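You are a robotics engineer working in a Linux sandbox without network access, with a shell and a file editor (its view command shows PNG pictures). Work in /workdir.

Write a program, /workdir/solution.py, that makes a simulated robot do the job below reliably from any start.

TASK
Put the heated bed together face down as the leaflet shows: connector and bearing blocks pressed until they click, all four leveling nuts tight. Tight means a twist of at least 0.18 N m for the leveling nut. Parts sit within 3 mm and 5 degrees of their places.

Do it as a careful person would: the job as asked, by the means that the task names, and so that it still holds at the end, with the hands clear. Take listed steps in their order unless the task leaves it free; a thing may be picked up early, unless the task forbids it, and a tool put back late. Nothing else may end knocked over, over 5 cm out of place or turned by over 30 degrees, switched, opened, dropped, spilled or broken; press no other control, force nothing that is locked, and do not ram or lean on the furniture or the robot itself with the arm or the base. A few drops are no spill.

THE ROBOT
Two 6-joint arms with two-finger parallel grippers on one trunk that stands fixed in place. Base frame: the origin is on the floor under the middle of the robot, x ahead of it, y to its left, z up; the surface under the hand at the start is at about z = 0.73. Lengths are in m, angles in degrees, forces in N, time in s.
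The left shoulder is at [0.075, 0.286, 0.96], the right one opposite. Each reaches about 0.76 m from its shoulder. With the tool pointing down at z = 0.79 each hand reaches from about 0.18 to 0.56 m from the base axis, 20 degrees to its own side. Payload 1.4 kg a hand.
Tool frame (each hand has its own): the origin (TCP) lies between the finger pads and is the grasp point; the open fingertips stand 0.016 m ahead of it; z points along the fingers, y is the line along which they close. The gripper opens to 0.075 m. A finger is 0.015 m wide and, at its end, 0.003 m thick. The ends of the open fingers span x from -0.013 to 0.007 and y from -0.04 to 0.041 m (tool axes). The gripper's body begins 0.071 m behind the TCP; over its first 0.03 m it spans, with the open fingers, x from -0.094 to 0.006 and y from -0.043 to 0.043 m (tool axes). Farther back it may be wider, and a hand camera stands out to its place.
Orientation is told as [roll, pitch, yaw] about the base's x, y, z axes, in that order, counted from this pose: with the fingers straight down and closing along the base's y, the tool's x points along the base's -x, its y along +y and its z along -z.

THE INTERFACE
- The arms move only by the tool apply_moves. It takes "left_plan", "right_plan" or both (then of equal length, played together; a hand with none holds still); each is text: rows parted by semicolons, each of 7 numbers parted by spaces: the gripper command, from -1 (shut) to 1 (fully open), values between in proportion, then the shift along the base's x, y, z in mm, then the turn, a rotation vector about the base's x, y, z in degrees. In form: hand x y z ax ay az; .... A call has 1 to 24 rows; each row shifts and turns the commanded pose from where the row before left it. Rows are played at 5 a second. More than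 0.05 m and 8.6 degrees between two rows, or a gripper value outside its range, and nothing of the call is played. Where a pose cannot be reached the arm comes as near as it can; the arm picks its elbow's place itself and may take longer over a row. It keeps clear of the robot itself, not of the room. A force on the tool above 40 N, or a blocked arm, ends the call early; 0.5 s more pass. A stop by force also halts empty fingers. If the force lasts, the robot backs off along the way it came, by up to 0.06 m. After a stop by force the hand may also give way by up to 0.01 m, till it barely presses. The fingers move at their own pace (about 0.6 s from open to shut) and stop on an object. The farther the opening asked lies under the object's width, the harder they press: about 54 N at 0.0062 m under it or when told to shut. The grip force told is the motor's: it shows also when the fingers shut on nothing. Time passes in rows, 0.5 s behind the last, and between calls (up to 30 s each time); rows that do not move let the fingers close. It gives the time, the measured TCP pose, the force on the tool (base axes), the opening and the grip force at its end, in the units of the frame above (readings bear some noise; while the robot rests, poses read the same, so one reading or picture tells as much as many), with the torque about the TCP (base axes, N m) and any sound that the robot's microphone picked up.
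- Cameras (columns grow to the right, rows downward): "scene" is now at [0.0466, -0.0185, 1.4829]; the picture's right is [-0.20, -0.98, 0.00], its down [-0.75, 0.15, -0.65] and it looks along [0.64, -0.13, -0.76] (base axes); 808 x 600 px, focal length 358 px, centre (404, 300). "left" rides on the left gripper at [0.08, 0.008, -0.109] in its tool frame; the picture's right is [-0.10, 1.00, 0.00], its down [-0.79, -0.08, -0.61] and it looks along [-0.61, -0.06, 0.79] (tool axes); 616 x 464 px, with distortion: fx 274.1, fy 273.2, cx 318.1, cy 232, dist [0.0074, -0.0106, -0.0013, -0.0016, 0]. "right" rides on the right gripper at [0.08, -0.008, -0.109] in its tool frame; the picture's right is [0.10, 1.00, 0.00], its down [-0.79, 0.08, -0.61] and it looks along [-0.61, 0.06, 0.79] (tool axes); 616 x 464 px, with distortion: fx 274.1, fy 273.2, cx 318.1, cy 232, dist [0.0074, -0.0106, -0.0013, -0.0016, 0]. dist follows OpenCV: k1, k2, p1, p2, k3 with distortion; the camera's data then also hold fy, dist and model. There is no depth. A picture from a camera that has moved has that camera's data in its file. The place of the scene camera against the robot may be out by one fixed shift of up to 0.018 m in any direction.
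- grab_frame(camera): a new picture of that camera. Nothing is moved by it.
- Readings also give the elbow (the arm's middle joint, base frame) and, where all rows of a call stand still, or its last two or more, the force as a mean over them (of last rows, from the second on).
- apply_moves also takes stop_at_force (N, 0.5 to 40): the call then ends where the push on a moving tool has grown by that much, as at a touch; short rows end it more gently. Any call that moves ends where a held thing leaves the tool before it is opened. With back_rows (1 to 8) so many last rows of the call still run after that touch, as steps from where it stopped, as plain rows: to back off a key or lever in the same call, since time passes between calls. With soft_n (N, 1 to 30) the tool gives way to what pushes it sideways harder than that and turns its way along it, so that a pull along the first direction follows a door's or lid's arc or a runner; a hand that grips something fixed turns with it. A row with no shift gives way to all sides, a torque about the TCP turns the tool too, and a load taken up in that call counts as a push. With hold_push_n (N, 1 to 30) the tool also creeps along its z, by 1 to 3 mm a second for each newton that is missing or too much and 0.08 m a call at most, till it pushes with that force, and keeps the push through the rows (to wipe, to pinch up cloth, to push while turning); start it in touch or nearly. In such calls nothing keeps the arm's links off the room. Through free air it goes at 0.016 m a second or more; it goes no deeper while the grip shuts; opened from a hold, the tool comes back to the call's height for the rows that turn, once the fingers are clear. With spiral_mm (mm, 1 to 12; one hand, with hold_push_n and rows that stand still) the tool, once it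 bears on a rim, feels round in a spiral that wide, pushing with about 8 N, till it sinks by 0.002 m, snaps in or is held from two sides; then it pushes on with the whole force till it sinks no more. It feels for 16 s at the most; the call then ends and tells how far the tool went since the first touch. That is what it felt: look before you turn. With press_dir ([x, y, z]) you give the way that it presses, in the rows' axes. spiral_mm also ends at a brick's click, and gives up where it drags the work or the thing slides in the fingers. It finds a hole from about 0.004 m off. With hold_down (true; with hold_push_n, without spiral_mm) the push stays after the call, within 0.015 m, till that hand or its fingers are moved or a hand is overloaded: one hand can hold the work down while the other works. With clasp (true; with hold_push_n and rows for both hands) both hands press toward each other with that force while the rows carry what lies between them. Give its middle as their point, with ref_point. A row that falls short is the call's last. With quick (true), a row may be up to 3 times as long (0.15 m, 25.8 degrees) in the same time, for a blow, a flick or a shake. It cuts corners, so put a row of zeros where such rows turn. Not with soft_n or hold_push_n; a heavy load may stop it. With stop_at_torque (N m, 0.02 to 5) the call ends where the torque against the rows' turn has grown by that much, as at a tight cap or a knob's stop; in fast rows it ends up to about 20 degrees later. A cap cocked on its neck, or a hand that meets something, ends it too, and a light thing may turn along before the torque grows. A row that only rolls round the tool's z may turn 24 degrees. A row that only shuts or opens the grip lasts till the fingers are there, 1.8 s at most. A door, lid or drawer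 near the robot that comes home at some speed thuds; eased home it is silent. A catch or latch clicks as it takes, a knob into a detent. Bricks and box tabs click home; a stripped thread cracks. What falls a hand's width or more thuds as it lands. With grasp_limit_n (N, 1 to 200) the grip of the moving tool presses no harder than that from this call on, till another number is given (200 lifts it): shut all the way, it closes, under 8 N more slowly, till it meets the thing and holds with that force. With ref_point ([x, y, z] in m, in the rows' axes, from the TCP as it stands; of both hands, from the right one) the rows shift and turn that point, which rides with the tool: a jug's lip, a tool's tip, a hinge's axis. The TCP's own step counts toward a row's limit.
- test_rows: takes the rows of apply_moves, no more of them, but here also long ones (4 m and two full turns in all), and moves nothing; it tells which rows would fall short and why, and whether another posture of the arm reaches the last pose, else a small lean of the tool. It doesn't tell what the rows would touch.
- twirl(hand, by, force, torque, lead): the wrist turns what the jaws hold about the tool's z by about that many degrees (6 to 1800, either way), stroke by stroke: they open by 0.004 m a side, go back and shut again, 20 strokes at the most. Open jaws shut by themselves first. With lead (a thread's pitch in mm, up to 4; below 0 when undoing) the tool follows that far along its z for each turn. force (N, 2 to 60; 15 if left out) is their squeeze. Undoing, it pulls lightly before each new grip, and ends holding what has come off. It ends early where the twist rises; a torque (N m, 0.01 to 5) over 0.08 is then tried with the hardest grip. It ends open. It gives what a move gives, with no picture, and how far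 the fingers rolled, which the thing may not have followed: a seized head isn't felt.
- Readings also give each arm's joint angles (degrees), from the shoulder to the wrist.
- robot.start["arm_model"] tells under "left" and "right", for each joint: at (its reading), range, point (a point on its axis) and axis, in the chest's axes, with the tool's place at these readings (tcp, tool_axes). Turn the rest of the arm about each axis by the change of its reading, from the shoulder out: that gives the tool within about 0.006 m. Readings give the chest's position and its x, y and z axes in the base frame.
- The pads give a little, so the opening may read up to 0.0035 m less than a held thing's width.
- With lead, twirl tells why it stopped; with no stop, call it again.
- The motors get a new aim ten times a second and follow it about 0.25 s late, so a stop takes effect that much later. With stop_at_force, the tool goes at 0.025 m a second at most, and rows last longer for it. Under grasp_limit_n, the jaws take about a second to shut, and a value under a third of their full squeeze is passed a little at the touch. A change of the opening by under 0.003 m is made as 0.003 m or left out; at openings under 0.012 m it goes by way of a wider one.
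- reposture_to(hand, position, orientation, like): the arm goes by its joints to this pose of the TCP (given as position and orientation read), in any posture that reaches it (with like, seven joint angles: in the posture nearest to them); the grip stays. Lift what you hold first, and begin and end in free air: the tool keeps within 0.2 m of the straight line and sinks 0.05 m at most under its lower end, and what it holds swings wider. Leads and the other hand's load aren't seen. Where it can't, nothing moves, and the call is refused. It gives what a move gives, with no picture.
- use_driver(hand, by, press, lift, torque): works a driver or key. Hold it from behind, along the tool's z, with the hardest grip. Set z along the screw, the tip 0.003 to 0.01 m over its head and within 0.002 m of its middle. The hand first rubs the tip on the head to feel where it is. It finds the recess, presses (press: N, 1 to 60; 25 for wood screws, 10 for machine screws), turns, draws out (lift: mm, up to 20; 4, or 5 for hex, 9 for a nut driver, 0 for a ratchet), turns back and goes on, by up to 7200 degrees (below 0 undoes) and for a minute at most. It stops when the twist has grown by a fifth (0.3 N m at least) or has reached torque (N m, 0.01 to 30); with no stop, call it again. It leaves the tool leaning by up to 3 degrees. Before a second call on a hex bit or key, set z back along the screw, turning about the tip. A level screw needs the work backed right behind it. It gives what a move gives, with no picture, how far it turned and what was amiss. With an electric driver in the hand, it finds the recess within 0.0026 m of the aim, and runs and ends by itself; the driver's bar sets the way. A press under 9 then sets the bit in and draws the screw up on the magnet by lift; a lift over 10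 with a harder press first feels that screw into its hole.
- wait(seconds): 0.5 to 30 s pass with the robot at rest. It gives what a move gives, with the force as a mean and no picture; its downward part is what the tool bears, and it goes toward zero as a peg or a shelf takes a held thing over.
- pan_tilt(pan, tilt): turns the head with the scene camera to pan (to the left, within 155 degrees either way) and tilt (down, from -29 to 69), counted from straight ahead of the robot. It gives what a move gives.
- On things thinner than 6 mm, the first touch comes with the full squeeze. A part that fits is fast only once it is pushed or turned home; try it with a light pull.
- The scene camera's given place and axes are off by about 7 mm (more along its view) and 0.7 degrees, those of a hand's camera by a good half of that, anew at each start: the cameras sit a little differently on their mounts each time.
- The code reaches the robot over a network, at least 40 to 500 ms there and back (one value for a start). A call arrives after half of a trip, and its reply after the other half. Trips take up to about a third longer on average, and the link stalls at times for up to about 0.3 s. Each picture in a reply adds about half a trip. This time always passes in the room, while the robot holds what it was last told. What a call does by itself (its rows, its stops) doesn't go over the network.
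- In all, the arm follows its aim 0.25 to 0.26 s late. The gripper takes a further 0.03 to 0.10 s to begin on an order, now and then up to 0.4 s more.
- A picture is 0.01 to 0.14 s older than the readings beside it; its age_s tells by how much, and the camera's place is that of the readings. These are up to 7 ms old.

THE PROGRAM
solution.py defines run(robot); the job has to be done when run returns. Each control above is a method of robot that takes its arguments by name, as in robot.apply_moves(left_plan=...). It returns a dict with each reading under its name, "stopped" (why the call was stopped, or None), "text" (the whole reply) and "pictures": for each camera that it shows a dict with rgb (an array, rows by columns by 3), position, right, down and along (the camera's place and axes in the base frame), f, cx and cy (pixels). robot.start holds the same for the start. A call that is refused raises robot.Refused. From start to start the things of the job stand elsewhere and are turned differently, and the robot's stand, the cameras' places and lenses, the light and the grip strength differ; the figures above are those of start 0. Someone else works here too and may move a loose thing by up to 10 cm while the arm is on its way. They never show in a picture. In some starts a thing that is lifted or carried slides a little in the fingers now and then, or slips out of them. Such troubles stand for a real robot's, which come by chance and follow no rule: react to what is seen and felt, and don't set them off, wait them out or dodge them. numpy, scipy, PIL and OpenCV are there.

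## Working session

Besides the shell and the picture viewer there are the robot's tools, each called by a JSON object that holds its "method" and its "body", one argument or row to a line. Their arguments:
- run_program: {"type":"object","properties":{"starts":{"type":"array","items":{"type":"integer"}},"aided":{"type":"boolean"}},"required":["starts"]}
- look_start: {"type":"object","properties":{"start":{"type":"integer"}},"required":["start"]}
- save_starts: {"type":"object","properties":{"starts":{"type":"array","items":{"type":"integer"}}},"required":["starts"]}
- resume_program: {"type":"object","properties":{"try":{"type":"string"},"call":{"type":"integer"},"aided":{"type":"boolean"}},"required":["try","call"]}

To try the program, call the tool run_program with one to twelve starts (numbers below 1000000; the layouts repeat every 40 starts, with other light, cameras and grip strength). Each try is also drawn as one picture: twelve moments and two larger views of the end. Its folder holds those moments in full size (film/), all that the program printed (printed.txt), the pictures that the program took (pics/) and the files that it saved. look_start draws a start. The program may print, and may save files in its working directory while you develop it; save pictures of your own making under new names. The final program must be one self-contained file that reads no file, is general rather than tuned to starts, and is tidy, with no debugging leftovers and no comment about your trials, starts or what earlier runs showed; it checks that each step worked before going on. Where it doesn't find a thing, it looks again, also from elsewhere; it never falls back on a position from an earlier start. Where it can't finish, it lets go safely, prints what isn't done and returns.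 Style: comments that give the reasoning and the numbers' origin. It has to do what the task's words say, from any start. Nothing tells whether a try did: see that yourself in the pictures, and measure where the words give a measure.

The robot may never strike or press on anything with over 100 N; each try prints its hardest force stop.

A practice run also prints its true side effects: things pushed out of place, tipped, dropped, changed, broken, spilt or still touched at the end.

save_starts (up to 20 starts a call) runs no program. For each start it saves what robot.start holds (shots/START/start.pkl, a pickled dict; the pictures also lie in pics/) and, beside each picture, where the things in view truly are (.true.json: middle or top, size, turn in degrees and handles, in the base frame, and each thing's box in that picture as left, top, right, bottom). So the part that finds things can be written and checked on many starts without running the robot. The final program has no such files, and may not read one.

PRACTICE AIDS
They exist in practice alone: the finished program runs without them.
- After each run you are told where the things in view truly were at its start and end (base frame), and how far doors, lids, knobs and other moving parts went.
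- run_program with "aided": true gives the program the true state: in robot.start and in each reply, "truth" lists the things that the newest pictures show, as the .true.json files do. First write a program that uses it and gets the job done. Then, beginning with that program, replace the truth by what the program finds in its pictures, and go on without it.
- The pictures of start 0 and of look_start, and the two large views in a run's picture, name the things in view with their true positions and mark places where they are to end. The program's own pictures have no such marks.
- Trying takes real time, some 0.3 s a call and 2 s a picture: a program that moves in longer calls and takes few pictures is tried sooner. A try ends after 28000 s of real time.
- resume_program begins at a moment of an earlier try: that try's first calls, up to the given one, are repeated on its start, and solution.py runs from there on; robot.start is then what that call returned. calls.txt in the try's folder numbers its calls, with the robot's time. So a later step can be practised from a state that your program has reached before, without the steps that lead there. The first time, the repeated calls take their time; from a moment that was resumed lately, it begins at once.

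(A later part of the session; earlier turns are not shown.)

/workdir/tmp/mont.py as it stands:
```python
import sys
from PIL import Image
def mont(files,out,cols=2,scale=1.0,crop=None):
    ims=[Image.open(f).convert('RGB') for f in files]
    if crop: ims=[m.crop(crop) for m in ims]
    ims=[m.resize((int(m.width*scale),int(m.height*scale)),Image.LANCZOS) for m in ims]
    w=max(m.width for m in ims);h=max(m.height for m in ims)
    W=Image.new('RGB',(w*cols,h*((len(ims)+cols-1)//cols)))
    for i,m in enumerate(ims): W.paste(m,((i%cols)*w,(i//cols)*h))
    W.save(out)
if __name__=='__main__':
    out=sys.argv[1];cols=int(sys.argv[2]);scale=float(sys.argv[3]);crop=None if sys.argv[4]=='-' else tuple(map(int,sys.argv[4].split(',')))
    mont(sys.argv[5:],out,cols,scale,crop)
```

```bash
cd /workdir; cat dev/tools.py; cat build.py; cat dev/res.py; sed -n 1,262p src/40_finding.py
```

```text
# ---- development helpers (not part of the final program)
import pickle,time,os,sys,traceback
np.set_printoptions(precision=1,suppress=True,linewidth=250)
KEY={RELIEF:'relief',CONNECTOR:'connector',SHORT_SPACER:'short',TALL_SPACER:'tall',CARRIAGE:'carriage',BLOCK:'block',NUT:'nut'}
LOG={}; ROBOT=[None]; TRUE={}
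def P(*a,file='log'):
    if file not in LOG: LOG[file]=open(file+'.txt','a')
    print(*[round(float(x),2) if isinstance(x,(float,np.floating)) else x for x in a],file=LOG[file],flush=True)
def mmdeg(d): return np.r_[d[:3]*1e3,deg(d[3:])]
def where(e): return ' '.join(f.name for f in traceback.extract_tb(e.__traceback__))
def crop(v,p,size=.08,out=130):
    w=max(int(size/v.pixel_size(p)),8); c=v.project(p)
    return cv2.resize(cv2.getRectSubPix(v.rgb,(w,w),tuple(np.clip(c,0,[615,463]))),(out,out),interpolation=cv2.INTER_CUBIC).clip(0,255)[...,::-1].astype(np.uint8).copy(),c,out/w
NSHOT=[0]
def shot(v,kind,T,name,size=None,out=260):
    im,c,s=crop(v,apply(T,kind.shape.centre),size or max(.06,kind.shape.radius*2.6),out)
    for u in (Sight(v,kind).edges(T)[1]-c)*s+(out-1)/2: cv2.circle(im,tuple((u*16).round().astype(int)),8,(0,255,255),-1,cv2.LINE_AA,4)
    n=getattr(v,'call',0); NSHOT[0]+=1
    pickle.dump((n,name,kind.name,T,v.pose,getattr(v,'tool',None),getattr(v,'opening',None),getattr(getattr(v,'arm',None),'side',None)),open('looks.pkl','ab'))
    cv2.putText(im,f'{n} {name}',(2,12),0,.45,(255,255,255)); os.makedirs('s',exist_ok=True); cv2.imwrite(f's/{n:04d}_{NSHOT[0]%100:02d}.jpg',im)
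def truth_gap(cell,part):
    r=ROBOT[0]; tag=f'#{r.calls}' if r else ''
    tr=[t for t in (r.truth if r else []) if 'size' in t]
    for t in tr:
        if t['name']=='heated bed plate': TRUE['W']=pose(rot_z(rad(t['yaw'])),(*t['centre'][:2],PLATE_Z))
    tr=[t for t in tr if KEY[part.kind] in t['name']]
    if not tr or 'W' not in TRUE: return tag
    T=TRUE['W']@inverse(cell.plate)@part.pose; c=apply(T,part.kind.shape.centre); t=min(tr,key=lambda t:norm(c-t['centre']))
    per=deg(part.kind.period) or 1
    return f"{tag} TRUE-mine {(t['centre']-c)*1e3} tilt {t['tilt']} yaw {(t['yaw']-deg(heading(T))+per/2)%per-per/2:.0f}"
class Counted:
    def __init__(s,robot): s._r=robot; s.calls=0; s.start=s.start0=robot.start; s.Refused=robot.Refused; s.last=None; s.truth=[]; s.time=0
    def __getattr__(s,n):
        f=getattr(s._r,n)
        def g(**k):
            s.calls+=1; r=s.last=f(**k); s.time=r.get('time',s.time)
            if r.get('pictures') and 'truth' in r: s.truth=r['truth']
            t=[l for l in r['text'].split('\n') if not l.startswith(('left','right','time','chest','head','stops so'))]
            if (t or r['stopped']) and n!='grab_frame': P('TEXT',f'#{s.calls}',r.get('time'),n,t)
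            return r
        return g
def named(): return {**{k.name:k for k in KINDS},**{'shape '+k.name:k.shape for k in KINDS},'rails':RAILS}
class Pk(pickle.Pickler):
    def persistent_id(s,o):
        if isinstance(o,Counted): return 'robot'
        if isinstance(o,(Kind,Shape)): return next((n for n,k in named().items() if k is o),None)
        if isinstance(o,type) and globals().get(o.__name__) is o: return 'class '+o.__name__
    def reducer_override(s,o):
        if globals().get(type(o).__name__) is type(o) and not isinstance(o,type):
            import copyreg; return copyreg._reconstructor,(type(o),object,None),o.__dict__
        return NotImplemented
def save(robot,obj,name):
    with open(f'{name}.pkl','wb') as f: Pk(f).dump((robot.calls,robot.start0,obj))
    P('SAVED',name,'call',robot.calls,'cpu',time.process_time())
def checkpoint(cell,name): save(cell.robot,cell,f'c{name}_{cell.robot.calls}')
def restore(robot,path):
    class U(pickle.Unpickler):
        def persistent_load(s,i):
            if i=='robot': return robot
            if i.startswith('class '): return globals()[i[6:]]
            return named()[i]
    n,st,obj=U(open(path,'rb')).load()
    if robot is not None: robot.calls=n; robot.start=robot.start0=st
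    return obj
def sighted(h,d):
    s=unit((h.pose[:3,3]-h.arm.camera()[:3,3])*(1,1,0)); A=np.array([s,np.cross(UP,s),UP]); return mmdeg(np.r_[A@d[:3],A@d[3:]])
def counted(robot):
    snap=Cell.snap
    def s2(c,arm):
        v=snap(c,arm); v.call=c.robot.calls; return v
    Cell.snap=s2; ROBOT[0]=Counted(robot); return ROBOT[0]
"""build.py final -> solution.py without lines marked #D;  build.py a b -> with them and dev/a.py, dev/b.py appended."""
import sys,glob,re
s=''.join(open(f).read() for f in sorted(glob.glob('/workdir/src/*.py')))
clean=''.join(l for l in s.splitlines(True) if not l.rstrip().endswith('#D'))
open('/workdir/dev/lib.py','w').write(clean)
if sys.argv[1:]==['final']: s=clean
else:
    for d in sys.argv[1:]: s+='\n\n'+open(f'/workdir/dev/{d}.py').read()
compile(s,'solution.py','exec'); compile(clean,'clean','exec'); open('/workdir/solution.py','w').write(s); print('built',len(s.splitlines()),'lines; long:',[i+1 for i,l in enumerate(clean.splitlines()) if len(l)>120])
def run(robot):
    global take_stock, Cell
    r=counted(robot); cell=restore(r,'/workdir/runs/'+FROM); real=take_stock; C=Cell
    def first(c):
        global take_stock; take_stock=real
    take_stock=first
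    try:
        try: assemble(cell)
        except Trouble as t: print('stopped',t)
        for arm in cell.arms.values(): park(arm)
    except Enough: print('enough')
    P('END',r.calls,r.time,'cpu',time.process_time())


# ---------------------------------------------------------------------------
# Finding the parts: first as spots in a view from above that is put together
# from several pictures, then exactly, by fitting their edges.
# ---------------------------------------------------------------------------

CELL = 2.5 * MM
MAP_X, MAP_Y = np.meshgrid(np.arange(0.17, 0.84, CELL), np.arange(-0.6, 0.6, CELL), indexing="ij")


def from_above(views, heights, images):
    """Lays images(view), a list of them, onto the table's map and averages over the views, the sharper ones
    counting more. Gives the maps, and where any view saw the table."""
    points = np.stack([MAP_X, MAP_Y, heights + 0 * MAP_X], -1).astype(np.float32)
    total, weights = 0, 0
    for view in views:
        pixels, ray = view.project(points).astype(np.float32), view.eye - points
        distance = np.linalg.norm(ray, axis=-1)
        weight = view.shows(pixels) * (ray[..., 2] / distance) ** 3 / distance
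        total = total + np.array([sample(image.astype(np.float32), pixels) for image in images(view)]) * weight
        weights = weights + weight
    return (total / np.maximum(weights, 1e-9)).astype(np.float32), weights > 0.2


def outline_match(image, shape, turns, band):
    """The pose on the map where the image is highest in a band within the shape's outline and lowest in one
    around it, and that contrast."""
    n = int((shape.radius + band) / CELL) + 2
    best, cells = (-np.inf, None), np.stack(np.mgrid[-n:n + 1, -n:n + 1], -1).reshape(-1, 2) * CELL
    for turn in turns:
        points = np.c_[cells, np.full(len(cells), shape.corners[:, 2].min() + 2 * MM)] @ rot_z(turn)
        inside = (shape.distance(points) < 0).reshape(2 * n + 1, -1).astype(np.uint8)
        square = np.ones((2 * round(band / CELL) + 1,) * 2, np.uint8)
        inner, outer = inside - cv2.erode(inside, square), cv2.dilate(inside, square) - inside
        scores = cv2.filter2D(image, -1, (inner / inner.sum() - outer / outer.sum()).astype(np.float32))
        i = np.unravel_index(scores.argmax(), scores.shape)
        best = max(best, (scores[i], pose(rot_z(turn), (MAP_X[i], MAP_Y[i], BOARD_Z))), key=lambda b: b[0])
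    return best[::-1]


def find_board(views):
    (green,), _ = from_above(views, BOARD_Z, lambda view: [ramp(view.greenness(), 0.05, 0.15)])
    T, _ = outline_match(green, BOARD, rad(np.arange(0, 180, 4)), 25 * MM)
    T, contrast = outline_match(green, BOARD, heading(T) + rad(np.arange(-4, 4.1, 0.4)), 8 * MM)
    if contrast < 0.3:
        raise Trouble("the work board is not to be seen")
    return T if T[0, 1] > 0 else T @ pose(rot_z(np.pi))


def ground(board, points):
    """The height of the board or the table under these points."""
    local = apply(inverse(board), points)
    return np.where((np.abs(local[..., :2]) < BOARD_HALF).all(-1), BOARD_Z, TABLE_Z)


def spots(views, board, kinds):
    """For each kind, the places that have its colour and size, as (strength, point), the clearest first."""
    def images(view):
        red, blue, light = view.colours
        return [view.tint(kind) for kind in kinds] + [ramp(blue + 0.15 * red, 0.1, -0.2) * ramp(red, 0.3, 0.5), light]

    def disc(image, inner, outer):
        distance = np.hypot(*np.mgrid[-16:17, -16:17]) * CELL
        kernel = ((distance >= inner) & (distance < outer)).astype(np.float32)
        return cv2.filter2D(image, -1, kernel / kernel.sum())

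    heights = ground(board, np.stack([MAP_X, MAP_Y, 0 * MAP_X], -1)) + 10 * MM
    (*maps, brass, light), seen = from_above(views, heights, images)
    # Just behind the board stands the leaflet, with pictures of all the parts.
    local = apply(inverse(board), np.stack([MAP_X, MAP_Y, 0 * MAP_X], -1))
    seen &= local[..., 1] < 0.185
    found = {}
    for kind, image in zip(kinds, maps):
        if kind is CARRIAGE:
            T, contrast = outline_match(image * seen, kind.shape, rad(np.arange(0, 180, 5)), 10 * MM)
            found[kind] = [(contrast, T[:3, 3] + 12 * MM * UP)]
            continue
        around = disc(image, 1.3 * kind.spot, 2 * kind.spot)
        strength = disc(image, 0, kind.spot) - 1.5 * around
        if kind is NUT:  # shadows are dark, too, but have no brass in the middle
            strength = (strength + around) * ramp(disc(brass, 0, 7 * MM) - disc(brass, 9 * MM, 16 * MM), -0.03, 0.1)
        if kind is CONNECTOR:  # on the white table only its shading gives it away
            even = cv2.medianBlur(np.clip(light * 100 + 128, 0, 255).astype(np.uint8), 21) / 100 - 1.28
            uneven = np.minimum(np.abs(light - even), 0.3).astype(np.float32)
            shading = disc(uneven, 0, 1.3 * kind.spot) - disc(uneven, 2 * kind.spot, 3 * kind.spot)
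            strength = np.maximum(strength, 4 * shading * ramp(disc(image, 0, 1.5 * kind.spot), 0.5, 0.8))
        strength = strength * seen
        peaks = np.argwhere((strength >= cv2.dilate(strength, np.ones((11, 11)))) & (strength > 0.08))
        found[kind] = sorted(((strength[i, j], np.array([MAP_X[i, j], MAP_Y[i, j], heights[i, j]])) for i, j in peaks),
                             key=lambda spot: -spot[0])
    return found


class Sight:
    """One picture, prepared for fitting one kind of part. blockers: (shape, pose) of what may hide it."""

    def __init__(self, view, kind, blockers=()):
        self.view, self.shape, self.blockers = view, kind.shape, blockers
        self.tint = view.tint(kind, 0.8).astype(np.float32)
        self.near_tint = 0.3 + 0.7 * cv2.dilate(self.tint, np.ones((5, 5)))
        smooth = blurred(view.rgb, 0.6)
        self.slopes = [cv2.Sobel(smooth, -1, dx, 1 - dx, scale=1 / 8) for dx in (1, 0)]

    def edges(self, T):
        """The edge points in sight, with their pixels and normals; and which lie on the outline, where the
        normal points outwards."""
        view, eye = self.view, apply(inverse(T), self.view.eye)
        points, tangents = self.shape.edges(eye)
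        world = apply(T, points)
        pixels = view.project(world)
        keep = view.shows(pixels) & ~self.shape.hides(points, eye, -0.15 * MM)
        for shape, place in self.blockers:
            keep &= ~shape.hides(apply(inverse(place), world), apply(inverse(place), view.eye), -0.3 * MM)
        points, tangents, pixels = points[keep], tangents[keep], pixels[keep]
        rays = unit(points - eye)
        sideways = unit(np.cross(rays, tangents))
        normals = unit(view.project(apply(T, points + 0.1 * MM * tangents)) - pixels) @ [[0, -1], [1, 0]]
        normals *= np.sign(((view.project(apply(T, points + 0.1 * MM * sideways)) - pixels) * normals).sum(1))[:, None]
        left, right = (self.shape.hides(points + s * MM * sideways + 0.2 * rays, eye, 0) for s in (1, -1))
        normals[left & ~right] *= -1
        return points, pixels, normals, left != right

    def crossing(self, pixels, normals):
        """How strongly the colour changes across these edges and not along them, 0 to 1."""
        gx, gy = (sample(slope, pixels) for slope in self.slopes)
        nx, ny = normals[..., :1], normals[..., 1:]
        across, along = np.linalg.norm(gx * nx + gy * ny, axis=-1), np.linalg.norm(gx * ny - gy * nx, axis=-1)
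        return np.maximum(across - along, 0) / (across + 12) * sample(self.near_tint, pixels)

    def match(self, T, shifts):
        """How well the part at T fits the picture for each of these shifts in pixels, about 0 to 1."""
        _, pixels, normals, outline = self.edges(T)
        if outline.sum() < 8:
            return np.zeros(len(shifts))
        if len(shifts) > 1:
            pixels, normals, outline = (a[::len(a) // 70 + 1] for a in (pixels, normals, outline))
        at = pixels + shifts[:, None]
        inside, outside = (sample(self.tint, (at + s * normals)[:, outline]) for s in (-2.5, 2.5))
        return self.crossing(at, normals).mean(1) + 0.3 * (inside - 0.7 * outside).mean(1)

    def score(self, T):
        return self.match(T, np.zeros((1, 2)))[0]

    def edge_points(self, T, reach):
        """For each edge point, the clearest change of colour within reach pixels; as a group for fit_pose."""
        points, pixels, normals, _ = self.edges(T)
        s = np.arange(-reach - 0.75, reach + 0.76, 0.25)
        at = pixels[:, None] + normals[:, None] * s[:, None]
        profiles = sample(self.view.rgb, at, cv2.INTER_CUBIC)
        slope = np.linalg.norm(profiles[:, 4:] - profiles[:, :-4], axis=2)
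        a, b, c = slope[:, :-2], slope[:, 1:-1], slope[:, 2:]
        worth = ((b >= a) & (b > c) & (b > 7)) * np.sqrt(b) * np.exp(-(s[3:-3] / reach) ** 2)
        worth = worth * sample(self.near_tint, at[:, 3:-3])
        pick = np.arange(len(points)), worth.argmax(1)
        offset = s[3:-3][pick[1]] + 0.125 * (a - c)[pick] / np.minimum((a - 2 * b + c)[pick], -1e-6)
        found = worth[pick] > 0
        targets = pixels + normals * offset[:, None]
        return self.view, inverse(self.view.pose), points[found], targets[found], normals[found]


def refine(sights, expected, doubt, start=None, reaches=(4, 3, 2, 1.5, 1.5)):
    """The pose that fits the edges best, given its expected value and covariance (about the part's middle);
    and how well it fits."""
    middle = pose(p=sights[0].shape.centre)
    step = np.zeros(6) if start is None else difference(start @ middle, expected @ middle)
    for reach in reaches:
        T = moved(expected @ middle, step) @ inverse(middle)
        groups = [sight.edge_points(T, reach) for sight in sights]
        groups = [(view, into, points - middle[:3, 3], *rest) for view, into, points, *rest in groups]
        step, _, _ = fit_pose(expected @ middle, doubt, step, groups, reach / 3, rounds=2)
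    T = moved(expected @ middle, step) @ inverse(middle)
    return T, np.mean([sight.score(T) for sight in sights])


def spread(shift, turn, axes=np.eye(3), lever=np.zeros(3)):
    """A pose's covariance from its doubts along and about these axes, in mm and degrees.
    lever: from the point about which the thing turns to its middle."""
    A = np.kron(np.eye(2), axes)
    A[:3, 3:] = np.cross(axes.T, lever).T
    return A @ np.diag(np.r_[np.multiply(shift, (MM,) * 3), rad(np.multiply(turn, (1,) * 3))] ** 2) @ A.T


def likely_poses(sights, turns, point, reach, count):
    """Tries the part in each of these turns within reach of the point. Gives the best few poses."""
    centre, tried = sights[0].shape.centre, []
    for R in turns:
        T, score = pose(R, point - R @ centre), 0
        normal, wanted = np.diag([1e-3, 1e-3, 0.02]), np.zeros(3)  # with one picture, the height stays
        for sight in sights:
            size = sight.view.pixel_size(point)
            steps = np.arange(-reach / size, reach / size + 1, 2)
            shifts = np.stack(np.meshgrid(steps, steps), -1).reshape(-1, 2)
            scores = sight.match(T, shifts)
            score += scores.max()
            J = (sight.view.project(point + MM * np.eye(3)) - sight.view.project(point)).T / MM * size
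            normal, wanted = normal + J.T @ J, wanted + J.T @ shifts[scores.argmax()] * size
        tried.append((score, shifted(T, np.linalg.solve(normal, wanted))))
    best = []
    for _, T in sorted(tried, key=lambda t: -t[0]):
        if len(best) < count and all(norm(difference(T, other)[3:]) > rad(16) for other in best):
            best.append(T)
    return best


def board_edge(board, point):
    """How far the point lies outside the board's nearest edge, and that edge's outward direction."""
    local = apply(inverse(board), point)[:2]
    beyond = np.abs(local) - BOARD_HALF
    axis = beyond.argmax()
    return beyond[axis], board[:3, axis] * np.sign(local[axis])


def laid_flat(kind, T):
    """T turned about the part's middle into the rest that it is within 7 degrees of; None if there is none."""
    for rest in kind.rests:
        up = T[:3, :3] @ rest[2]
        if not kind.period and abs(rest[2, 2]) < 0.5:  # a round part may lie on any line of its side
            up = unit(UP - T[:3, 2] * T[2, 2])
        if angle_between(up, UP) < rad(7):
            return turned(T, turn_onto(up, UP), apply(T, kind.shape.centre))
    return None


def headings(kind, rest, step):
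    """The turns about the vertical that make a difference to a part that lies this way."""
    span = kind.period if abs(rest[2, 2]) > 0.99 else np.pi if kind in (SHORT_SPACER, TALL_SPACER) else 2 * np.pi
    return np.arange(0, max(span - 1e-6, 1e-6), step)


def sunk(kind, T, board):
    """Whether the part would stick in the board or the table, by more than both are known to."""
    points = apply(T, kind.shape.points)
    inside = (np.abs(apply(inverse(board), points)[:, :2]) < BOARD_HALF - 6 * MM).all(1)
    return (points[:, 2] < np.where(inside, BOARD_Z, TABLE_Z) - 4 * MM).any()


def fit_part(kind, views, board, point, blockers, thorough):
    """The pose of a part that lies near the point, and how well that fits the pictures. Parts lie flat or lean
    on the board's edge; thorough also tries further from the point, and leaning any way."""
    sights, leans = [Sight(view, kind, blockers) for view in views], [np.eye(3)]
    beyond, outward = board_edge(board, point)
    if thorough:
        leans += [rot(rot_z(a)[0] * rad(27)) for a in rad(np.arange(0, 360, 72))]
    elif abs(beyond) < kind.shape.radius + 6 * MM and kind is not CARRIAGE:
        leans += [rot(np.cross(UP, outward) * rad(lean)) for lean in (18, 36)]
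    step, fits = min(rad(15), 4 * MM / kind.shape.radius) * (1.5 if thorough else 1), []
    for rests in (kind.rests[:1], kind.rests[1:]):  # the other rests are tried unless upright fits beyond doubt
        turns = [lean @ rot_z(turn) @ rest for rest in rests for turn in headings(kind, rest, step) for lean in leans]
        if turns and not any(score > 0.8 for _, score in fits):
            starts = likely_poses(sights, turns, point, (22 if thorough else 11) * MM, 5)
            for T, score in (refine(sights, start, spread(4, 12)) for start in starts):
                fits.append((T, score * (0.6 if sunk(kind, T, board) else 1)))
    T, score = max(fits, key=lambda fit: fit[1])
    flat = laid_flat(kind, T)
    if flat is None:
        return T, score
    # What all but lies flat does lie flat, and then the fit has only three unknowns.
    sink = ground(board, apply(flat, kind.shape.centre)) - lowest(kind, flat)
    flat = shifted(flat, sink * UP * (abs(sink) < 2.5 * MM))
    level = refine(sights, flat, spread((2, 2, 0.7), (0.3, 0.3, 5)), reaches=(2, 1.5, 1.5))
    return level if level[1] > 0.85 * score else (T, score)
```

```bash
cd /workdir/runs/027_start4; grep -n "^left 18[0-9][0-9]" gauge.txt | cut -c1-200; sed -n 940,972p calls.txt | tr '\n' ';'; echo; tail -22 pulses.txt | cut -c1-200; tail -12 glides.txt; ls pics | tail -40 | tr '\n' ' '
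```

```text
428:left 1803.0  True 139 40 120 blur 0.74 chi 0.88 [-0.1 -0.  -0.  -0.  -0.   0.1] 0 
429:left 1803.0  True 139 128 154 blur 2.8 chi 24.76 [ 3.7  0.2  0.7 -0.1  0.1  0.1] 5 
430:left 1803.0  True 139 122 153 blur 10.7 chi 2.18 [ 3.6  0.1  0.7 -0.  -0.1  0.2] 7 
431:left 1803.0  True 139 36 150 blur 10.7 chi 10.82 [ 6.2  5.3 11.4  0.   5.8 -2.8] 7 drawn
432:left 1809.7  True 140 121 153 blur 0.76 chi 20.61 [-1.1  0.7  0.2 -0.1  0.1 -0.2] 0 
433:left 1809.7  True 140 122 153 blur 2.8 chi 13.36 [-1.1  0.7  0.2 -0.1  0.1 -0.2] 5 
434:left 1809.7  True 140 123 154 blur 10.65 chi 5.14 [-1.2  0.6  0.4 -0.1  0.2 -0.3] 7 
435:left 1809.7  True 140 95 175 blur 10.65 chi 16.41 [10.6  6.7 13.8 -0.   0.3 -0.3] 7 drawn
436:left 1812.0  True 140 130 153 blur 0.69 chi 3.46 [-0.3  0.3  0.2 -0.1  0.1 -0.1] 0 
437:left 1812.0  True 140 130 153 blur 2.78 chi 3.11 [-0.3  0.3  0.2 -0.1  0.1 -0.1] 5 
438:left 1812.0  True 140 124 153 blur 10.65 chi 1.12 [-0.3  0.3  0.2 -0.1  0.1 -0.1] 7 
439:left 1812.0  True 140 43 168 blur 10.65 chi 9.7 [ 7.1  5.5 11.5  0.   3.1 -1.5] 7 drawn
440:left 1822.3 S True 152 131 152 blur 4.74 chi 1.86 [-0.9 -0.9  0.1 -0.2  0.3 -0.4] 0 
441:left 1822.3 S True 152 129 152 blur 11.79 chi 0.73 [-0.9 -0.9  0.  -0.2  0.3 -0.4] 7 
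442:left 1822.3 S True 152 59 171 blur 11.79 chi 11.95 [ 5.8  3.1 11.8 -1.1  3.9 -1.3] 7 drawn
443:left 1824.6  True 153 127 155 blur 1.08 chi 23.89 [-0.5  0.7 -0.5 -0.1  0.5 -0.5] 0 
444:left 1824.6  True 153 123 156 blur 2.91 chi 22.98 [-0.5  0.7 -0.5 -0.1  0.5 -0.5] 5 
445:left 1824.6  True 153 120 157 blur 10.73 chi 12.5 [-0.5  0.6 -0.5 -0.1  0.6 -0.5] 7 
446:left 1824.6  True 153 47 171 blur 10.73 chi 7.48 [ 7.2  4.8  9.7  0.   2.1 -1.1] 7 drawn
447:left 1836.0  True 204 35 152 blur 0.65 chi 3.03 [ 0.1 -0.2 -0.4 -0.  -0.  -0. ] 0 
448:left 1836.0  True 204 29 154 blur 2.46 chi 2.69 [ 0.7 -0.2 -0.4  0.  -0.  -0. ] 5 
449:left 1836.0  True 204 29 151 blur 9.39 chi 0.18 [ 0.9 -0.8 -1.2  0.   0.3 -0.2] 7 
450:left 1836.0  True 204 39 152 blur 9.39 chi 11.14 [12.2 -3.2 -4.   0.4  6.2 -3.4] 7 drawn
451:left 1879.8  True 188 0 88 blur 4.51 chi 0.0 [-0.  0. -0.  0.  0. -0.] 0 
452:left 1879.8  True 188 0 88 blur 4.89 chi 0.0 [-0.  0.  0. -0. -0.  0.] 5 
453:left 1881.9  True 190 0 89 blur 4.53 chi 0.0 [-0.  0.  0. -0. -0.  0.] 0 
454:left 1881.9  True 190 0 89 blur 4.91 chi 0.0 [-0.  0. -0. -0. -0.  0.] 5 
455:left 1884.0  True 188 0 88 blur 18.54 chi 0.0 [ 0.  0.  0.  0.  0. -0.] 0 
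456:left 1884.0  True 188 0 88 blur 18.54 chi 0.0 [ 0. -0. -0. -0. -0.  0.] 0 drawn
457:left 1884.0  True 188 0 88 blur 18.63 chi 0.0 [-0.  0. -0. -0. -0.  0.] 5 
458:left 1884.0  True 188 0 88 blur 18.63 chi 0.0 [ 0. -0. -0. -0. -0.  0.] 5 drawn
459:left 1886.5  True 188 0 88 blur 18.58 chi 0.0 [ 0. -0. -0. -0. -0.  0.] 0 
460:left 1886.5  True 188 0 88 blur 18.58 chi 0.0 [ 0. -0. -0. -0. -0.  0.] 0 drawn
461:left 1886.5  True 188 0 88 blur 18.68 chi 0.0 [ 0. -0. -0. -0. -0.  0.] 5 
462:left 1886.5  True 188 0 88 blur 18.68 chi 0.0 [-0. -0. -0. -0.  0. -0.] 5 drawn
940 1812.4 s grab_frame;941 1815.0 s apply_moves;942 1818.6 s apply_moves;943 1822.3 s apply_moves;944 1822.6 s grab_frame;945 1824.6 s apply_moves;946 1824.9 s grab_frame;947 1827.5 s apply_moves;948 1828.9 s apply_moves;949 1830.3 s apply_moves;950 1831.8 s apply_moves;951 1833.2 s apply_moves;952 1834.6 s apply_moves;953 1836.0 s apply_moves;954 1836.4 s grab_frame;955 1839.3 s apply_moves;956 1845.2 s apply_moves;957 1848.1 s apply_moves;958 1849.5 s apply_moves;959 1850.5 s apply_moves;960 1851.6 s apply_moves;961 1852.6 s apply_moves;962 1853.6 s apply_moves;963 1854.8 s apply_moves;964 1856.3 s apply_moves;965 1858.5 s apply_moves;966 1859.9 s apply_moves;967 1862.0 s apply_moves;968 1863.0 s apply_moves;969 1869.0 s apply_moves;970 1871.8 s apply_moves;971 1873.4 s apply_moves;972 1875.7 s apply_moves;
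aim 5 [-0.9 -0.1  0.   0.3 -0.9 10. ] h 4.8 step [  0.   0.   0.  18. -14.   0.]
aim 6 [ 0.3 -0.2  0.   0.3 -1.2  9.8] h 4.24 step [0. 0. 0. 0. 0. 0.]
aim 0 [ 1.1  2.2  0.   0.4 -1.3 10.2] h 4.57 step [   0.    0.    0.    0.   50. -129.]
aim 1 [-0.  -0.1  0.  -0.5 -1.  11. ] h 4.45 step [0. 0. 0. 0. 0. 0.]
aim 0 [-0.5 -1.4  0.   0.1 -0.5  0.3] h 13.59 step [  0. 131.   0.   0. -52.   0.]
aim 1 [-0.  -1.9  0.   0.7 -0.8  0.1] h 4.25 step [  0.   0.   0. -23. -52.   0.]
aim 2 [-0.8 -0.3  0.   1.3 -0.7  0.3] h 5.37 step [   0.    0.    0.   14.  -56. -169.]
aim 3 [-0.4  0.2  0.   1.2 -0.7  1.9] h 5.34 step [0. 0. 0. 0. 0. 0.]
aim 0 [ 2.   2.8  0.   1.1 -0.7  1.7] h 4.99 step [   0.    0.    0.  -13.   68. -179.]
aim 1 [ 0.8  0.2  0.   0.  -0.2  2.8] h 5.1 step [  0.   0.   0. -16.   0. -56.]
aim 2 [ 0.8  0.3  0.  -0.1 -0.2  3.5] h 5.17 step [  0.   0.   0. -16.  18.   0.]
aim 3 [ 0.5 -0.4  0.  -0.1 -0.1  3.4] h 5.38 step [  0.   0.   0. -17.   0.  20.]
aim 4 [ 0.2  0.1  0.  -0.  -0.1  3.3] h 5.3 step [0. 0. 0. 0. 0. 0.]
aim 0 [-0.3 -0.8  0.  -0.3  0.   3.5] h 4.98 step [  0.   0.   0.   0. -23.  39.]
aim 1 [-0.1 -0.1  0.   0.1 -0.1  3.1] h 4.87 step [0. 0. 0. 0. 0. 0.]
aim 0 [ 2.  -1.4  0.  -0.8 -1.4  4.9] h -1.47 step [  0. -70.   0.   0.   0.   0.]
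aim 1 [ 3.6 -2.1  0.  -0.9 -1.6  4.9] h -2.28 step [  0. -92.   0.   0.   0.   0.]
aim 2 [ 4.6 -2.5  0.  -1.  -1.8  4.9] h -2.06 step [   0. -100.    0.    0.    0.    0.]
aim 3 [ 8.4 -5.3  0.  -1.3 -2.4  4.8] h -1.1 step [   0. -132.    0.    0.    0.    0.]
aim 4 [11.9 -8.5  0.  -1.8 -2.8  4.8] h 0.4 step [   0. -156.    0.    0.    0.    0.]
aim 5 [ 16.4 -12.8   0.   -2.5  -3.2   4.9] h 2.83 step [   0. -124.    0.    0.    0.    0.]
aim 6 [ 21.8 -16.9   0.   -2.8  -3.7   4.8] h 3.19 step [   0. -121.    0.    0.    0.    0.]
glide left True True [-0.   0.  -0.2 -0.2  0.   0.1] [ 0.3 -0.1  0.1 -0.3  0.2 -0.3]
glide left True True [-0.1  0.   0.4  0.4  0.  -0. ] [-0.  -0.  -0.2  0.2  0.  -0.1]
glide left True True [-0.   0.   0.4  0.4  0.  -0. ] [ 0.1 -0.  -0.4  0.4  0.   0. ]
glide left True True [-0.   0.1 -0.5  0.  -0.3 -0. ] [ 61.    0.   30.9   9.8   0.7 -12.2]
glide left True False [-0.1 -0.   0.2  0.4 -0.1 -0.1] [-0.2  0.2 -9.1  9.1 -0.   0. ]
glide left True True [ 0.3 -0.3 -0.4  0.4 -0.4 -0.1] [-60.8  32.3 -23.  -18.1  -0.9  -0. ]
glide left True True [ 0.2  0.2 -0.6 -0.4  0.1  0.1] [-0.3 -0.3  0.4 -0.4  0.4  0.1]
glide left True True [-0.1  0.2 -0.1  0.1  0.   0.1] [-0.2 -0.2 -0.6  0.4  0.1  0.1]
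glide left True True [-0.1  0.2  0.1  0.1  0.1  0.1] [ 0.1 -0.2  0.1  0.1  0.   0.1]
glide left True True [ 0.1 -0.1 -0.5  0.3 -0.3 -0.1] [ 60.9   0.   31.4   9.5   0.8 -12.1]
glide left True False [-0.3 -0.1 -0.2  0.1 -0.1 -0.1] [-0.2  0.1 -9.   9.1 -0.   0. ]
glide left True True [ 0.1  0.1  0.2 -0.   0.1  0.1] [ 0.5 -0.2  8.7 -8.7 -0.2  0.1]
932_left.json 932_left.png 936_left.json 936_left.png 938_left.json 938_left.png 944_left.json 944_left.png 948_left.json 948_left.png 950_left.json 950_left.png 952_left.json 952_left.png 955_left.json 955_left.png 957_left.json 957_left.png 961_left.json 961_left.png 963_left.json 963_left.png 967_left.json 967_left.png 969_left.json 969_left.png 973_left.json 973_left.png 975_left.json 975_left.png 982_left.json 982_left.png 985_left.json 985_left.png 989_left.json 989_left.png 991_left.json 991_left.png 997_left.json 997_left.png 
```

```bash
cd /workdir; for s in 8 39 33 4; do echo "--- $s"; awk '/^=====/{f=($3=="bearing" && $5=="final")} f' runs/027_start$s/log.txt | grep "^=====\|^  at \|depth fix\|heard\| S moved\|TROUBLE\|  try\|slid\|press" | cut -c1-170; done
```

```text
--- 8
===== 665.0 bearing block final cost 1.35 right from [564.2 -50.1 754.2] 0.29 to [423.1  63.9 768. ] 0.0 tilts 24.11 24.0 [-0.  -3.7 22.2] 26.0 [ 48.  53.  71.  41. -19. 
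  try 773.0 looks 3 miss [-0.3  0.   0.   0.1 -0.8 -1.1] height 3.26
   look 0.6 163 S moved [0. 0. 0. 0. 0. 0.] #490 TRUE-mine [1.1 1.3 0.6] tilt 3 yaw 3
  at [ 2.2  1.6  6.9  0.3 -1.7 -1.6] read [2.8 0.2 6.3] [-2.4, -1.9, 3.2]
   depth fix 0.66 [ 0.6  0.1 -0.3]
  try 790.1 looks 3 miss [-0.3  0.3  0.  -0.7 -0.7 -0.1] height 2.69
   look 0.61 185 S moved [0. 0. 0. 0. 0. 0.] #501 TRUE-mine [0.4 1.5 1.3] tilt 3 yaw 2
  at [-0.5 -0.6  1.2 -1.  -0.9 -0.5] read [-0.2 -1.7  1. ] [-1.7, -0.7, 2.7]
   depth fix 0.43 [ 0.4  0.  -0.2]
  press 8 True [-0.5, -2.1, 9.3] [0.1 0.2 0.  0.1 0.1 0. ] []
  press 15 True [-0.2, 0.5, 16.2] [ 0.2  0.2  0.2  0.2  0.1 -0. ] []
  press 22 True [0.0, -1.2, 23.5] [ 0.2  0.3  0.4  0.5  0.2 -0. ] []
TEXT #505 800.8 apply_moves ['heard: snap']
  press 29 True [-0.2, -1.9, 28.8] [-0.1  1.2  0.2  0.9  1.1  0. ] ['snap']
===== 804.7 bearing block final cost 1.32 right from [ 360.2 -201.6  753.4] 0.48 to [424.7  21.8 768. ] 0.0 tilts 17.95 18.0 [-0.  -2.8 22.6] 26.0 [ 42.  51.  75.  43. -1
  try 833.9 looks 2 miss [-0.2  0.6 -0.  -0.3 -0.1  1. ] height 2.2
   look 0.66 132 S moved [0. 0. 0. 0. 0. 0.] #533 TRUE-mine [ 0.1 -0.5  0.7] tilt 2 yaw 1
  at [-0.9  0.4  1.8 -0.9  0.4  0.9] read [-1.  -0.4  1.2] [-1.0, -1.1, 1.1]
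   depth fix 0.75 [ 0.6  0.1 -0.5]
  press 8 True [0.2, 0.3, 7.7] [ 0.1  0.1  0.1 -0.   0.1  0.1] []
  press 15 True [0.8, -1.0, 15.4] [0.  0.2 0.2 0.  0.1 0.1] []
TEXT #536 840.1 apply_moves ['heard: snap']
  press 22 True [1.0, 0.3, 24.1] [-0.   0.3  0.7 -0.1  0.6 -0. ] ['snap']
--- 39
===== 825.8 bearing block final cost 1.12 right from [ 446.9 -221.   753.7] 0.71 to [436.5   0.7 768. ] 0.0 tilts 18.0 18.0 [-0.  -2.8 22.6] 26.0 [ 40.  53.  71.  46. -14
  try 951.1 looks 3 miss [-0.1 -0.2  0.  -0.1 -0.2 -0.7] height 1.95
   look 0.59 140 S moved [0. 0. 0. 0. 0. 0.] #554 TRUE-mine [0.5 0.4 1.6] tilt 2 yaw 1
  at [-1.3 -0.4  0.9 -0.6  0.4 -0.9] read [-1.4 -1.5  1. ] [-1.3, -1.8, 2.7]
   depth fix 1.11 [ 0.9 -0.  -0.6]
  press 8 True [0.3, 1.3, 9.2] [ 0.1  0.   0.3 -0.1  0.2  0. ] []
TEXT #556 956.2 apply_moves ['heard: snap']
  press 15 True [0.1, -0.8, 18.4] [ 0.1  0.2  0.3 -0.1  0.5 -0.1] ['snap']
===== 960.9 bearing block final cost 1.29 right from [ 388.9 -298.3  754.5] 0.5 to [429.6 -41.4 768. ] 0.0 tilts 11.78 12.0 [-0.  -1.9 22.8] 26.0 [ 35.  50.  77.  47.  -9
  try 994.3 looks 3 miss [-0.1  0.3  0.   0.1  0.  -0.6] height 3.16
   look 0.59 129 S moved [0. 0. 0. 0. 0. 0.] #586 TRUE-mine [-1.   0.7  2.1] tilt 1 yaw -0
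  at [-0.4  0.1  0.4 -0.5  0.4 -0.7] read [-0.8 -0.5  0. ] [0.2, -0.6, 4.0]
   depth fix 0.35 [ 0.3 -0.  -0.2]
  press 8 True [1.0, 0.5, 10.7] [ 0.   0.   0.1  0.   0.1 -0. ] []
  press 15 True [-0.1, -0.3, 16.8] [ 0.   0.1  0.3 -0.1  0.2 -0. ] []
TEXT #589 1000.9 apply_moves ['heard: snap']
  press 22 True [0.6, -1.1, 23.8] [-0.1  0.2  0.5 -0.3  0.7 -0. ] ['snap']
--- 33
===== 679.0 bearing block final cost 1.09 right from [ 371.  -164.9  754.2] 0.66 to [414.6  -5.7 768. ] 0.0 tilts 11.34 12.0 [-0.  -1.9 22.8] 26.0 [39. 51. 76. 49. 11. 53
  try 805.3 looks 3 miss [-0.1 -0.1  0.   0.1 -0.4 -0.1] height 2.55
   look 0.52 148 S moved [0. 0. 0. 0. 0. 0.] #426 TRUE-mine [-1.3 -0.5  0.8] tilt 1 yaw 1
  at [-0.  -0.1  1.7  0.4 -0.5  0. ] read [-0.1  0.4  1.6] [-1.7, -1.2, 3.8]
   depth fix 0.03 [-0.  0. -0.]
  press 8 True [1.0, 0.2, 10.0] [ 0.1 -0.   0.2 -0.1 -0.1  0. ] []
  press 15 True [-0.2, 0.5, 16.6] [ 0.   0.1  0.2 -0.1 -0.2  0. ] []
TEXT #429 812.8 apply_moves ['heard: snap']
  press 22 True [-0.4, 2.1, 23.5] [ 0.1  0.3  0.6 -0.3 -0.4  0.1] ['snap']
===== 863.7 bearing block final cost 5.75 right from [ 519.8 -300.2  758.8] 90.59 to [457.4  -3.2 768. ] 0.0 tilts 42.59 48.0 [-0.  -6.7 20. ] 26.0 [25. 47. 93. 19. 44. 5
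   slid? 0.23 0.31 [-0.1  0.1  8.5  1.8 -0.3  0.2]
   slid? 0.2 0.46 [  0.2  -3.4  -4.8 -14.2  -1.    0.2]
TROUBLE the bearing block has shifted too far in the fingers @ do do mount put_on fit_block start_on line_up 901.6 assemble do
===== 1032.6 bearing block final cost 1.29 left from [382.8 156.8 754.2] 0.48 to [457.   -4.3 768. ] 0.0 tilts 18.17 18.0 [-2.8  0.  22.6] 32.0 [-39.  52.  71.  40.  11. 
   slid? 0.54 0.75 [-3.  -0.4  0.3 -0.3 12.8 -0.1]
   slid? 0.25 0.36 [ 2.1  0.1 -1.1  0.2 -8.4  0.3]
   slid? 0.21 0.52 [-6.4 -0.3 -6.7 -0.5 27.3 -0.3]
   slid? 0.15 0.55 [-5.  -0.  10.4 -1.2 26.   1. ]
  try 1073.2 looks 4 miss [-7.2  2.3  0.  -3.7 51.7  1.2] height 15.39
   slid? 0.3 0.66 [  2.6   0.1 -12.    0.1 -14.8   0.1]
   look 0.66 119 S moved [  2.6  -0.1 -12.   -0.1 -14.8   0.2] #563 TRUE-mine [ 0.9  0.3 11. ] tilt 12 yaw -2
  at [-3.3  1.  -0.2 -2.2 35.8  1.3] read [-3.   2.3 -2. ] [-2.8, 2.6, 7.3]
   depth fix 2.71 [ 2.4 -0.1 -1.3]
  press 8 True [0.3, -0.7, 12.7] [-0.2  0.2  0.   0.1 -0.3  0. ] []
  press 15 True [0.2, -0.8, 18.9] [-0.1  0.1  0.6 -0.1 -0.5  0. ] []
  press 22 True [-0.6, 1.3, 22.9] [-0.3  0.4  0.9 -0.1 -0.7  0. ] []
  press 29 False [-1.2, 0.2, 6.9] [-0.1 -0.1  0.4 -0.3 -0.2  0.1] []
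   slid? 0.53 0.72 [-1.3  0.1 -3.1 -0.2  7.1  0.2]
   look 0.72 98 S moved [-1.4  0.4 -3.1 -0.   7.2  0.2] #568 TRUE-mine [ 0.7  0.1 16.5] tilt 12 yaw -2
  at [-4.3  1.1 -4.6 -3.  42.7  1.6] read [-4.8  1.3 -8.3] [-1.2, 0.2, 6.9]
TROUBLE the bearing block has shifted too far in the fingers @ do do mount put_on fit_block start_on line_up 1095.6 assemble do
   slid? 0.23 0.36 [  3.1  -1.5   2.2  -9.7 -17.8  -1. ]
===== 1167.4 bearing block final cost 1.42 left from [382.  156.3 753.6] 0.47 to [457.3  -4.2 768. ] 0.0 tilts 18.27 18.0 [-0.  -2.8 22.6] 26.0 [-37.  53.  69.  44. -14. 
  try 1220.4 looks 2 miss [ 0.3 -0.2  0.  -0.1 -0.1 -0.1] height 1.48
   look 0.61 122 S moved [0. 0. 0. 0. 0. 0.] #637 TRUE-mine [-0.7  1.3  2.4] tilt 1 yaw -0
  at [-1.4 -0.5  5.1 -0.2  0.7 -0.7] read [-1.4 -0.8  4.3] [-0.6, 1.7, 3.0]
   depth fix -0.64 [0.  0.5 0.4]
  try 1239.9 looks 3 miss [ 0.4  0.   0.  -1.2  0.3  0.6] height 5.87
   look 0.56 111 S moved [0. 0. 0. 0. 0. 0.] #647 TRUE-mine [-1.2  1.2  2.5] tilt 2 yaw -0
  at [ 0.5 -0.2 -0.  -1.9  0.5  0.5] read [ 0.2 -0.4  0.6] [-3.3, 1.9, 0.6]
   depth fix -0.41 [0.  0.3 0.3]
  press 8 True [-0.1, -0.6, 9.5] [ 0.   0.3 -0.   0.1  0.1 -0.1] []
  press 15 True [0.3, -0.7, 15.5] [-0.1  0.5  0.   0.1  0.2 -0.1] []
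TEXT #650 1247.6 apply_moves ['heard: snap']
  press 22 True [-3.0, 1.6, 22.2] [-0.2  0.7  0.1  0.   0.8 -0.1] ['snap']
--- 4
===== 1367.6 bearing block final cost 1.18 left from [397.6 206.6 753.8] 0.13 to [426.7  69.7 768. ] 0.0 tilts 6.07 6.0 [-0.6  0.  20. ] 32.0 [-36.  47.  83.  45.  -7. -4
  try 1404.2 looks 2 miss [-0.3  0.1 -0.   0.1  0.1 -0.3] height 2.35
   look 0.61 145 S moved [0. 0. 0. 0. 0. 0.] #714 TRUE-mine [-0.9  1.2  2. ] tilt 2 yaw 0
  at [ 0.1 -0.1  0.5 -0.6  0.  -1.2] read [-0.3 -0.6  0.1] [-2.6, 0.8, 1.3]
   depth fix -0.12 [0.  0.1 0.1]
  press 8 True [0.7, -0.7, 9.3] [-0.1  0.2  0.  -0.  -0.   0.1] []
  press 15 True [1.2, -1.9, 14.9] [-0.1  0.4  0.1 -0.1 -0.1  0. ] []
TEXT #717 1415.8 apply_moves ['heard: snap']
  press 22 True [0.6, -1.4, 24.1] [-0.2  0.6  0.4 -0.4 -0.   0.1] ['snap']
===== 1476.4 bearing block final cost 1.29 right from [252.3  13.7 741.9] 0.03 to [429.7  25.9 768. ] 0.0 tilts 18.02 18.0 [-0.  -2.8 22.6] 26.0 [ 41.  53.  71.  44. -10.
  try 1536.4 looks 3 miss [-0.1  0.   0.   0.1  0.  -0.9] height 3.45
   look 0.64 115 S moved [0. 0. 0. 0. 0. 0.] #780 TRUE-mine [-1.7  0.2  2.3] tilt 1 yaw 1
  at [ 0.4 -0.3  0.2  0.2  0.4 -1.6] read [ 0.3 -0.3 -0.2] [-2.4, -1.9, 2.5]
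   depth fix -0.36 [-0.3 -0.   0.2]
  press 8 True [2.2, 1.3, 11.8] [ 0.1 -0.   0.3 -0.2 -0.   0.1] []
  press 15 True [0.0, 0.0, 17.6] [ 0.   0.1  0.4 -0.2 -0.   0.1] []
TEXT #783 1548.2 apply_moves ['heard: snap']
  press 22 True [0.2, 0.8, 24.0] [ 0.   0.2  0.7 -0.2 -0.2  0.2] ['snap']
```

```bash
cd /workdir; awk '/^===== 863.7/{f=1} /^===== 1167.4/{f=0} f' runs/027_start33/log.txt | cut -c1-210; cat tmp/sh.py; python3 tmp/sh.py 027_start33 440 575 1 7
```

```text
===== 863.7 bearing block final cost 5.75 right from [ 519.8 -300.2  758.8] 90.59 to [457.4  -3.2 768. ] 0.0 tilts 42.59 48.0 [-0.  -6.7 20. ] 26.0 [25. 47. 93. 19. 44. 58.]
  take bearing block 0.49 [-0.5 -0.5 -0.2 -0.2  0.  -2.1] 0 open 54.0 room 13.25 gap [ -1.   -0.9 -36.1   0.    0.2  -2.4] #460 TRUE-mine [ 2.7  1.1 -0.7] tilt 90 yaw 1
  take bearing block 0.5 [ 1.  -1.4  0.1  0.9 -0.1 -0.8] 0 open 54.0 room 13.25 gap [ 0.8 -2.6 -0.4  1.2 -0.1 -0.9] #462 TRUE-mine [ 1.8  2.6 -0.6] tilt 90 yaw 1
  shut 25.4 26.0 31.2
   slid? 0.23 0.31 [-0.1  0.1  8.5  1.8 -0.3  0.2]
   look 0.23 0  moved [-0.  -0.2  0.1 -0.1  0.2  0.2] #470 TRUE-mine [ 1.   2.6 -0.7] tilt 90 yaw 0
   slid? 0.2 0.46 [  0.2  -3.4  -4.8 -14.2  -1.    0.2]
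   look 0.46 116  moved [-3.4 -0.1 -4.8 -0.6 14.2  0.1] #475 TRUE-mine [1.  1.9 4.1] tilt 1 yaw 0
TROUBLE the bearing block has shifted too far in the fingers @ do do mount put_on fit_block start_on line_up 901.6 assemble do
   look 0.41 0  moved [0. 0. 0. 0. 0. 0.] #479 TRUE-mine [ 1.8  2.3 -1.7] tilt 90 yaw 0
  set [ 1.5  3.9  2.2 -0.   0.2 -0.2]
examine bearing block False 0.55 [ 521.3 -296.3  761.1] [ 519.7 -302.7  761.4] tilt 91.21 #487 TRUE-mine [ 3.6  3.2 -3.4] tilt 90 yaw 0
  in place? carriage 0.92 [-0.4  0.2  0.6 -0.   0.4  0.1] 206 #494 TRUE-mine [-1.  0.  1.] tilt 0 yaw 0
spots bearing block [(0.75, 520, -305), (0.25, 430, 10), (0.21, 473, 367)]
spots leveling nut [(0.94, 508, -185), (0.92, 433, -315), (0.91, 410, -250), (0.9, 310, -63), (0.42, 480, 65), (0.34, 378, -68)]
SAVED c08_508 call 508 cpu 67.89
===== 977.6 bearing block  cost 5.93 right from [ 519.7 -302.7  761.4] 91.21 to [382.5 157.5 742. ] 0.0 tilts 43.21 48.0 [-0.  -4.5 18. ] 26.0 [ 53.  51.  97. -13.   6.   6.]
  take bearing block 0.45 [-0.6 -1.3 -0.2  0.1 -0.   1.1] 0 open 54.0 room 12.48 gap [ -0.7  -1.2 -40.2   0.5   0.2   0.9] #511 TRUE-mine [ 1.   0.3 -3.2] tilt 90 yaw -1
  take bearing block 0.42 [ 0.7 -0.4 -0.1 -0.2  0.1 -3.2] 0 open 54.0 room 12.48 gap [-0.2 -1.5 -0.2  0.1  0.3 -3.3] #514 TRUE-mine [ 1.   0.7 -3.2] tilt 90 yaw 2
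  shut 25.4 26.0 31.4
   look 0.49 0  moved [-0.  -1.3 -1.  -0.3  2.2  2.4] #518 TRUE-mine [ 1.8  0.7 -1.7] tilt 90 yaw -0
   look 0.71 0  moved [0. 0. 0. 0. 0. 0.] #522 TRUE-mine [-0.7 -1.2  1.5] tilt 1 yaw -0
  set [ 0.5 -0.4 -1.2 -0.5  0.5 -0.1]
examine bearing block False 0.54 [383.1 157.2 753.3] [382.8 156.8 754.2] tilt 0.48 #533 TRUE-mine [-1.2 -0.5 -0.2] tilt 0 yaw 0
===== 1032.6 bearing block final cost 1.29 left from [382.8 156.8 754.2] 0.48 to [457.   -4.3 768. ] 0.0 tilts 18.17 18.0 [-2.8  0.  22.6] 32.0 [-39.  52.  71.  40.  11.  42.]
  take bearing block 0.51 [-0.3 -0.3 -0.4 -0.4 -0.9 -1.4] 133 open 60.0 room 12.49 gap [  2.2  -1.4 -24.4  -0.5  -1.3  -1.7] #536 TRUE-mine [-0.8 -0.1  0.3] tilt 0 yaw 2
  take bearing block 0.52 [-0.2  0.4 -0.1 -0.2 -0.1 -1.7] 109 open 60.0 room 12.49 gap [ 0.2 -0.5 -0.1 -0.3 -0.3 -2. ] #538 TRUE-mine [-0.6 -0.4  0.4] tilt 0 yaw 4
  shut 31.7 32.0 31.7
   look 0.46 123  moved [ 0.6  0.1  0.6  0.2 -2.4  2.9] #541 TRUE-mine [-0.8 -0.4 -0.5] tilt 0 yaw 1
   slid? 0.54 0.75 [-3.  -0.4  0.3 -0.3 12.8 -0.1]
   look 0.75 132  moved [-3.1 -0.3  0.2 -0.  12.8 -0. ] #545 TRUE-mine [0.1 0.4 0.4] tilt 4 yaw 0
   slid? 0.25 0.36 [ 2.1  0.1 -1.1  0.2 -8.4  0.3]
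   look 0.25 129  moved [0. 0. 0. 0. 0. 0.] #551 TRUE-mine [-0.3  0.4  0.4] tilt 9 yaw 0
   slid? 0.21 0.52 [-6.4 -0.3 -6.7 -0.5 27.3 -0.3]
   look 0.52 130  moved [-6.4 -0.  -6.7  0.2 27.3  0.1] #554 TRUE-mine [0.9 1.2 8.2] tilt 9 yaw 1
   slid? 0.15 0.55 [-5.  -0.  10.4 -1.2 26.   1. ]
   look 0.55 127  moved [-5.  -0.1 10.4 -0.5 26.   1.5] #559 TRUE-mine [0.7 1.  1.7] tilt 12 yaw -0
  try 1073.2 looks 4 miss [-7.2  2.3  0.  -3.7 51.7  1.2] height 15.39
   slid? 0.3 0.66 [  2.6   0.1 -12.    0.1 -14.8   0.1]
   look 0.66 119 S moved [  2.6  -0.1 -12.   -0.1 -14.8   0.2] #563 TRUE-mine [ 0.9  0.3 11. ] tilt 12 yaw -2
  at [-3.3  1.  -0.2 -2.2 35.8  1.3] read [-3.   2.3 -2. ] [-2.8, 2.6, 7.3]
   depth fix 2.71 [ 2.4 -0.1 -1.3]
  press 8 True [0.3, -0.7, 12.7] [-0.2  0.2  0.   0.1 -0.3  0. ] []
  press 15 True [0.2, -0.8, 18.9] [-0.1  0.1  0.6 -0.1 -0.5  0. ] []
  press 22 True [-0.6, 1.3, 22.9] [-0.3  0.4  0.9 -0.1 -0.7  0. ] []
TEXT #567 1091.4 apply_moves ['stopped in row 3 (left hand): the arm was blocked; the commanded pose is now the measured one']
  press 29 False [-1.2, 0.2, 6.9] [-0.1 -0.1  0.4 -0.3 -0.2  0.1] []
   slid? 0.53 0.72 [-1.3  0.1 -3.1 -0.2  7.1  0.2]
   look 0.72 98 S moved [-1.4  0.4 -3.1 -0.   7.2  0.2] #568 TRUE-mine [ 0.7  0.1 16.5] tilt 12 yaw -2
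  at [-4.3  1.1 -4.6 -3.  42.7  1.6] read [-4.8  1.3 -8.3] [-1.2, 0.2, 6.9]
   look 0.34 140  moved [0. 0. 0. 0. 0. 0.] #571 TRUE-mine [-0.9 -0.8 17. ] tilt 10 yaw -3
TROUBLE the bearing block has shifted too far in the fingers @ do do mount put_on fit_block start_on line_up 1095.6 assemble do
   slid? 0.23 0.36 [  3.1  -1.5   2.2  -9.7 -17.8  -1. ]
   look 0.23 129  moved [0. 0. 0. 0. 0. 0.] #574 TRUE-mine [ 1.7 -1.7 16.8] tilt 1 yaw -1
  set [-9.7  4.  -0.7 11.9 21.   1.3]
examine bearing block False 0.51 [377.6 158.3 752.4] [382.  156.3 753.6] tilt 0.47 #586 TRUE-mine [-1.  -0.4  0.4] tilt 0 yaw 0
  in place? carriage 0.89 [-0.2  0.1 -0.1 -0.  -0.1  0. ] 222 #595 TRUE-mine [0. 0. 1.] tilt 0 yaw 0
spots bearing block [(0.82, 383, 157), (0.18, 425, 15), (0.09, 443, -43)]
spots leveling nut [(0.96, 508, -185), (0.93, 410, -250), (0.93, 433, -315), (0.89, 310, -63), (0.43, 475, 57), (0.4, 480, -60)]
SAVED c08_609 call 609 cpu 82.61
"""sh.py run lo hi [step] [cols]: montage of the shots with call numbers in lo..hi"""
import sys,glob,os,subprocess
r,lo,hi=sys.argv[1],int(sys.argv[2]),int(sys.argv[3]); st=int(sys.argv[4]) if len(sys.argv)>4 else 1
fs=[f for f in sorted(glob.glob(f'/workdir/runs/{r}/s/*.jpg')) if lo<=int(os.path.basename(f)[:4])<=hi][::st][:30]
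subprocess.run(['python3','/workdir/tmp/mont.py','/workdir/tmp/m.jpg',sys.argv[5] if len(sys.argv)>5 else '6','1','-']+fs)
```

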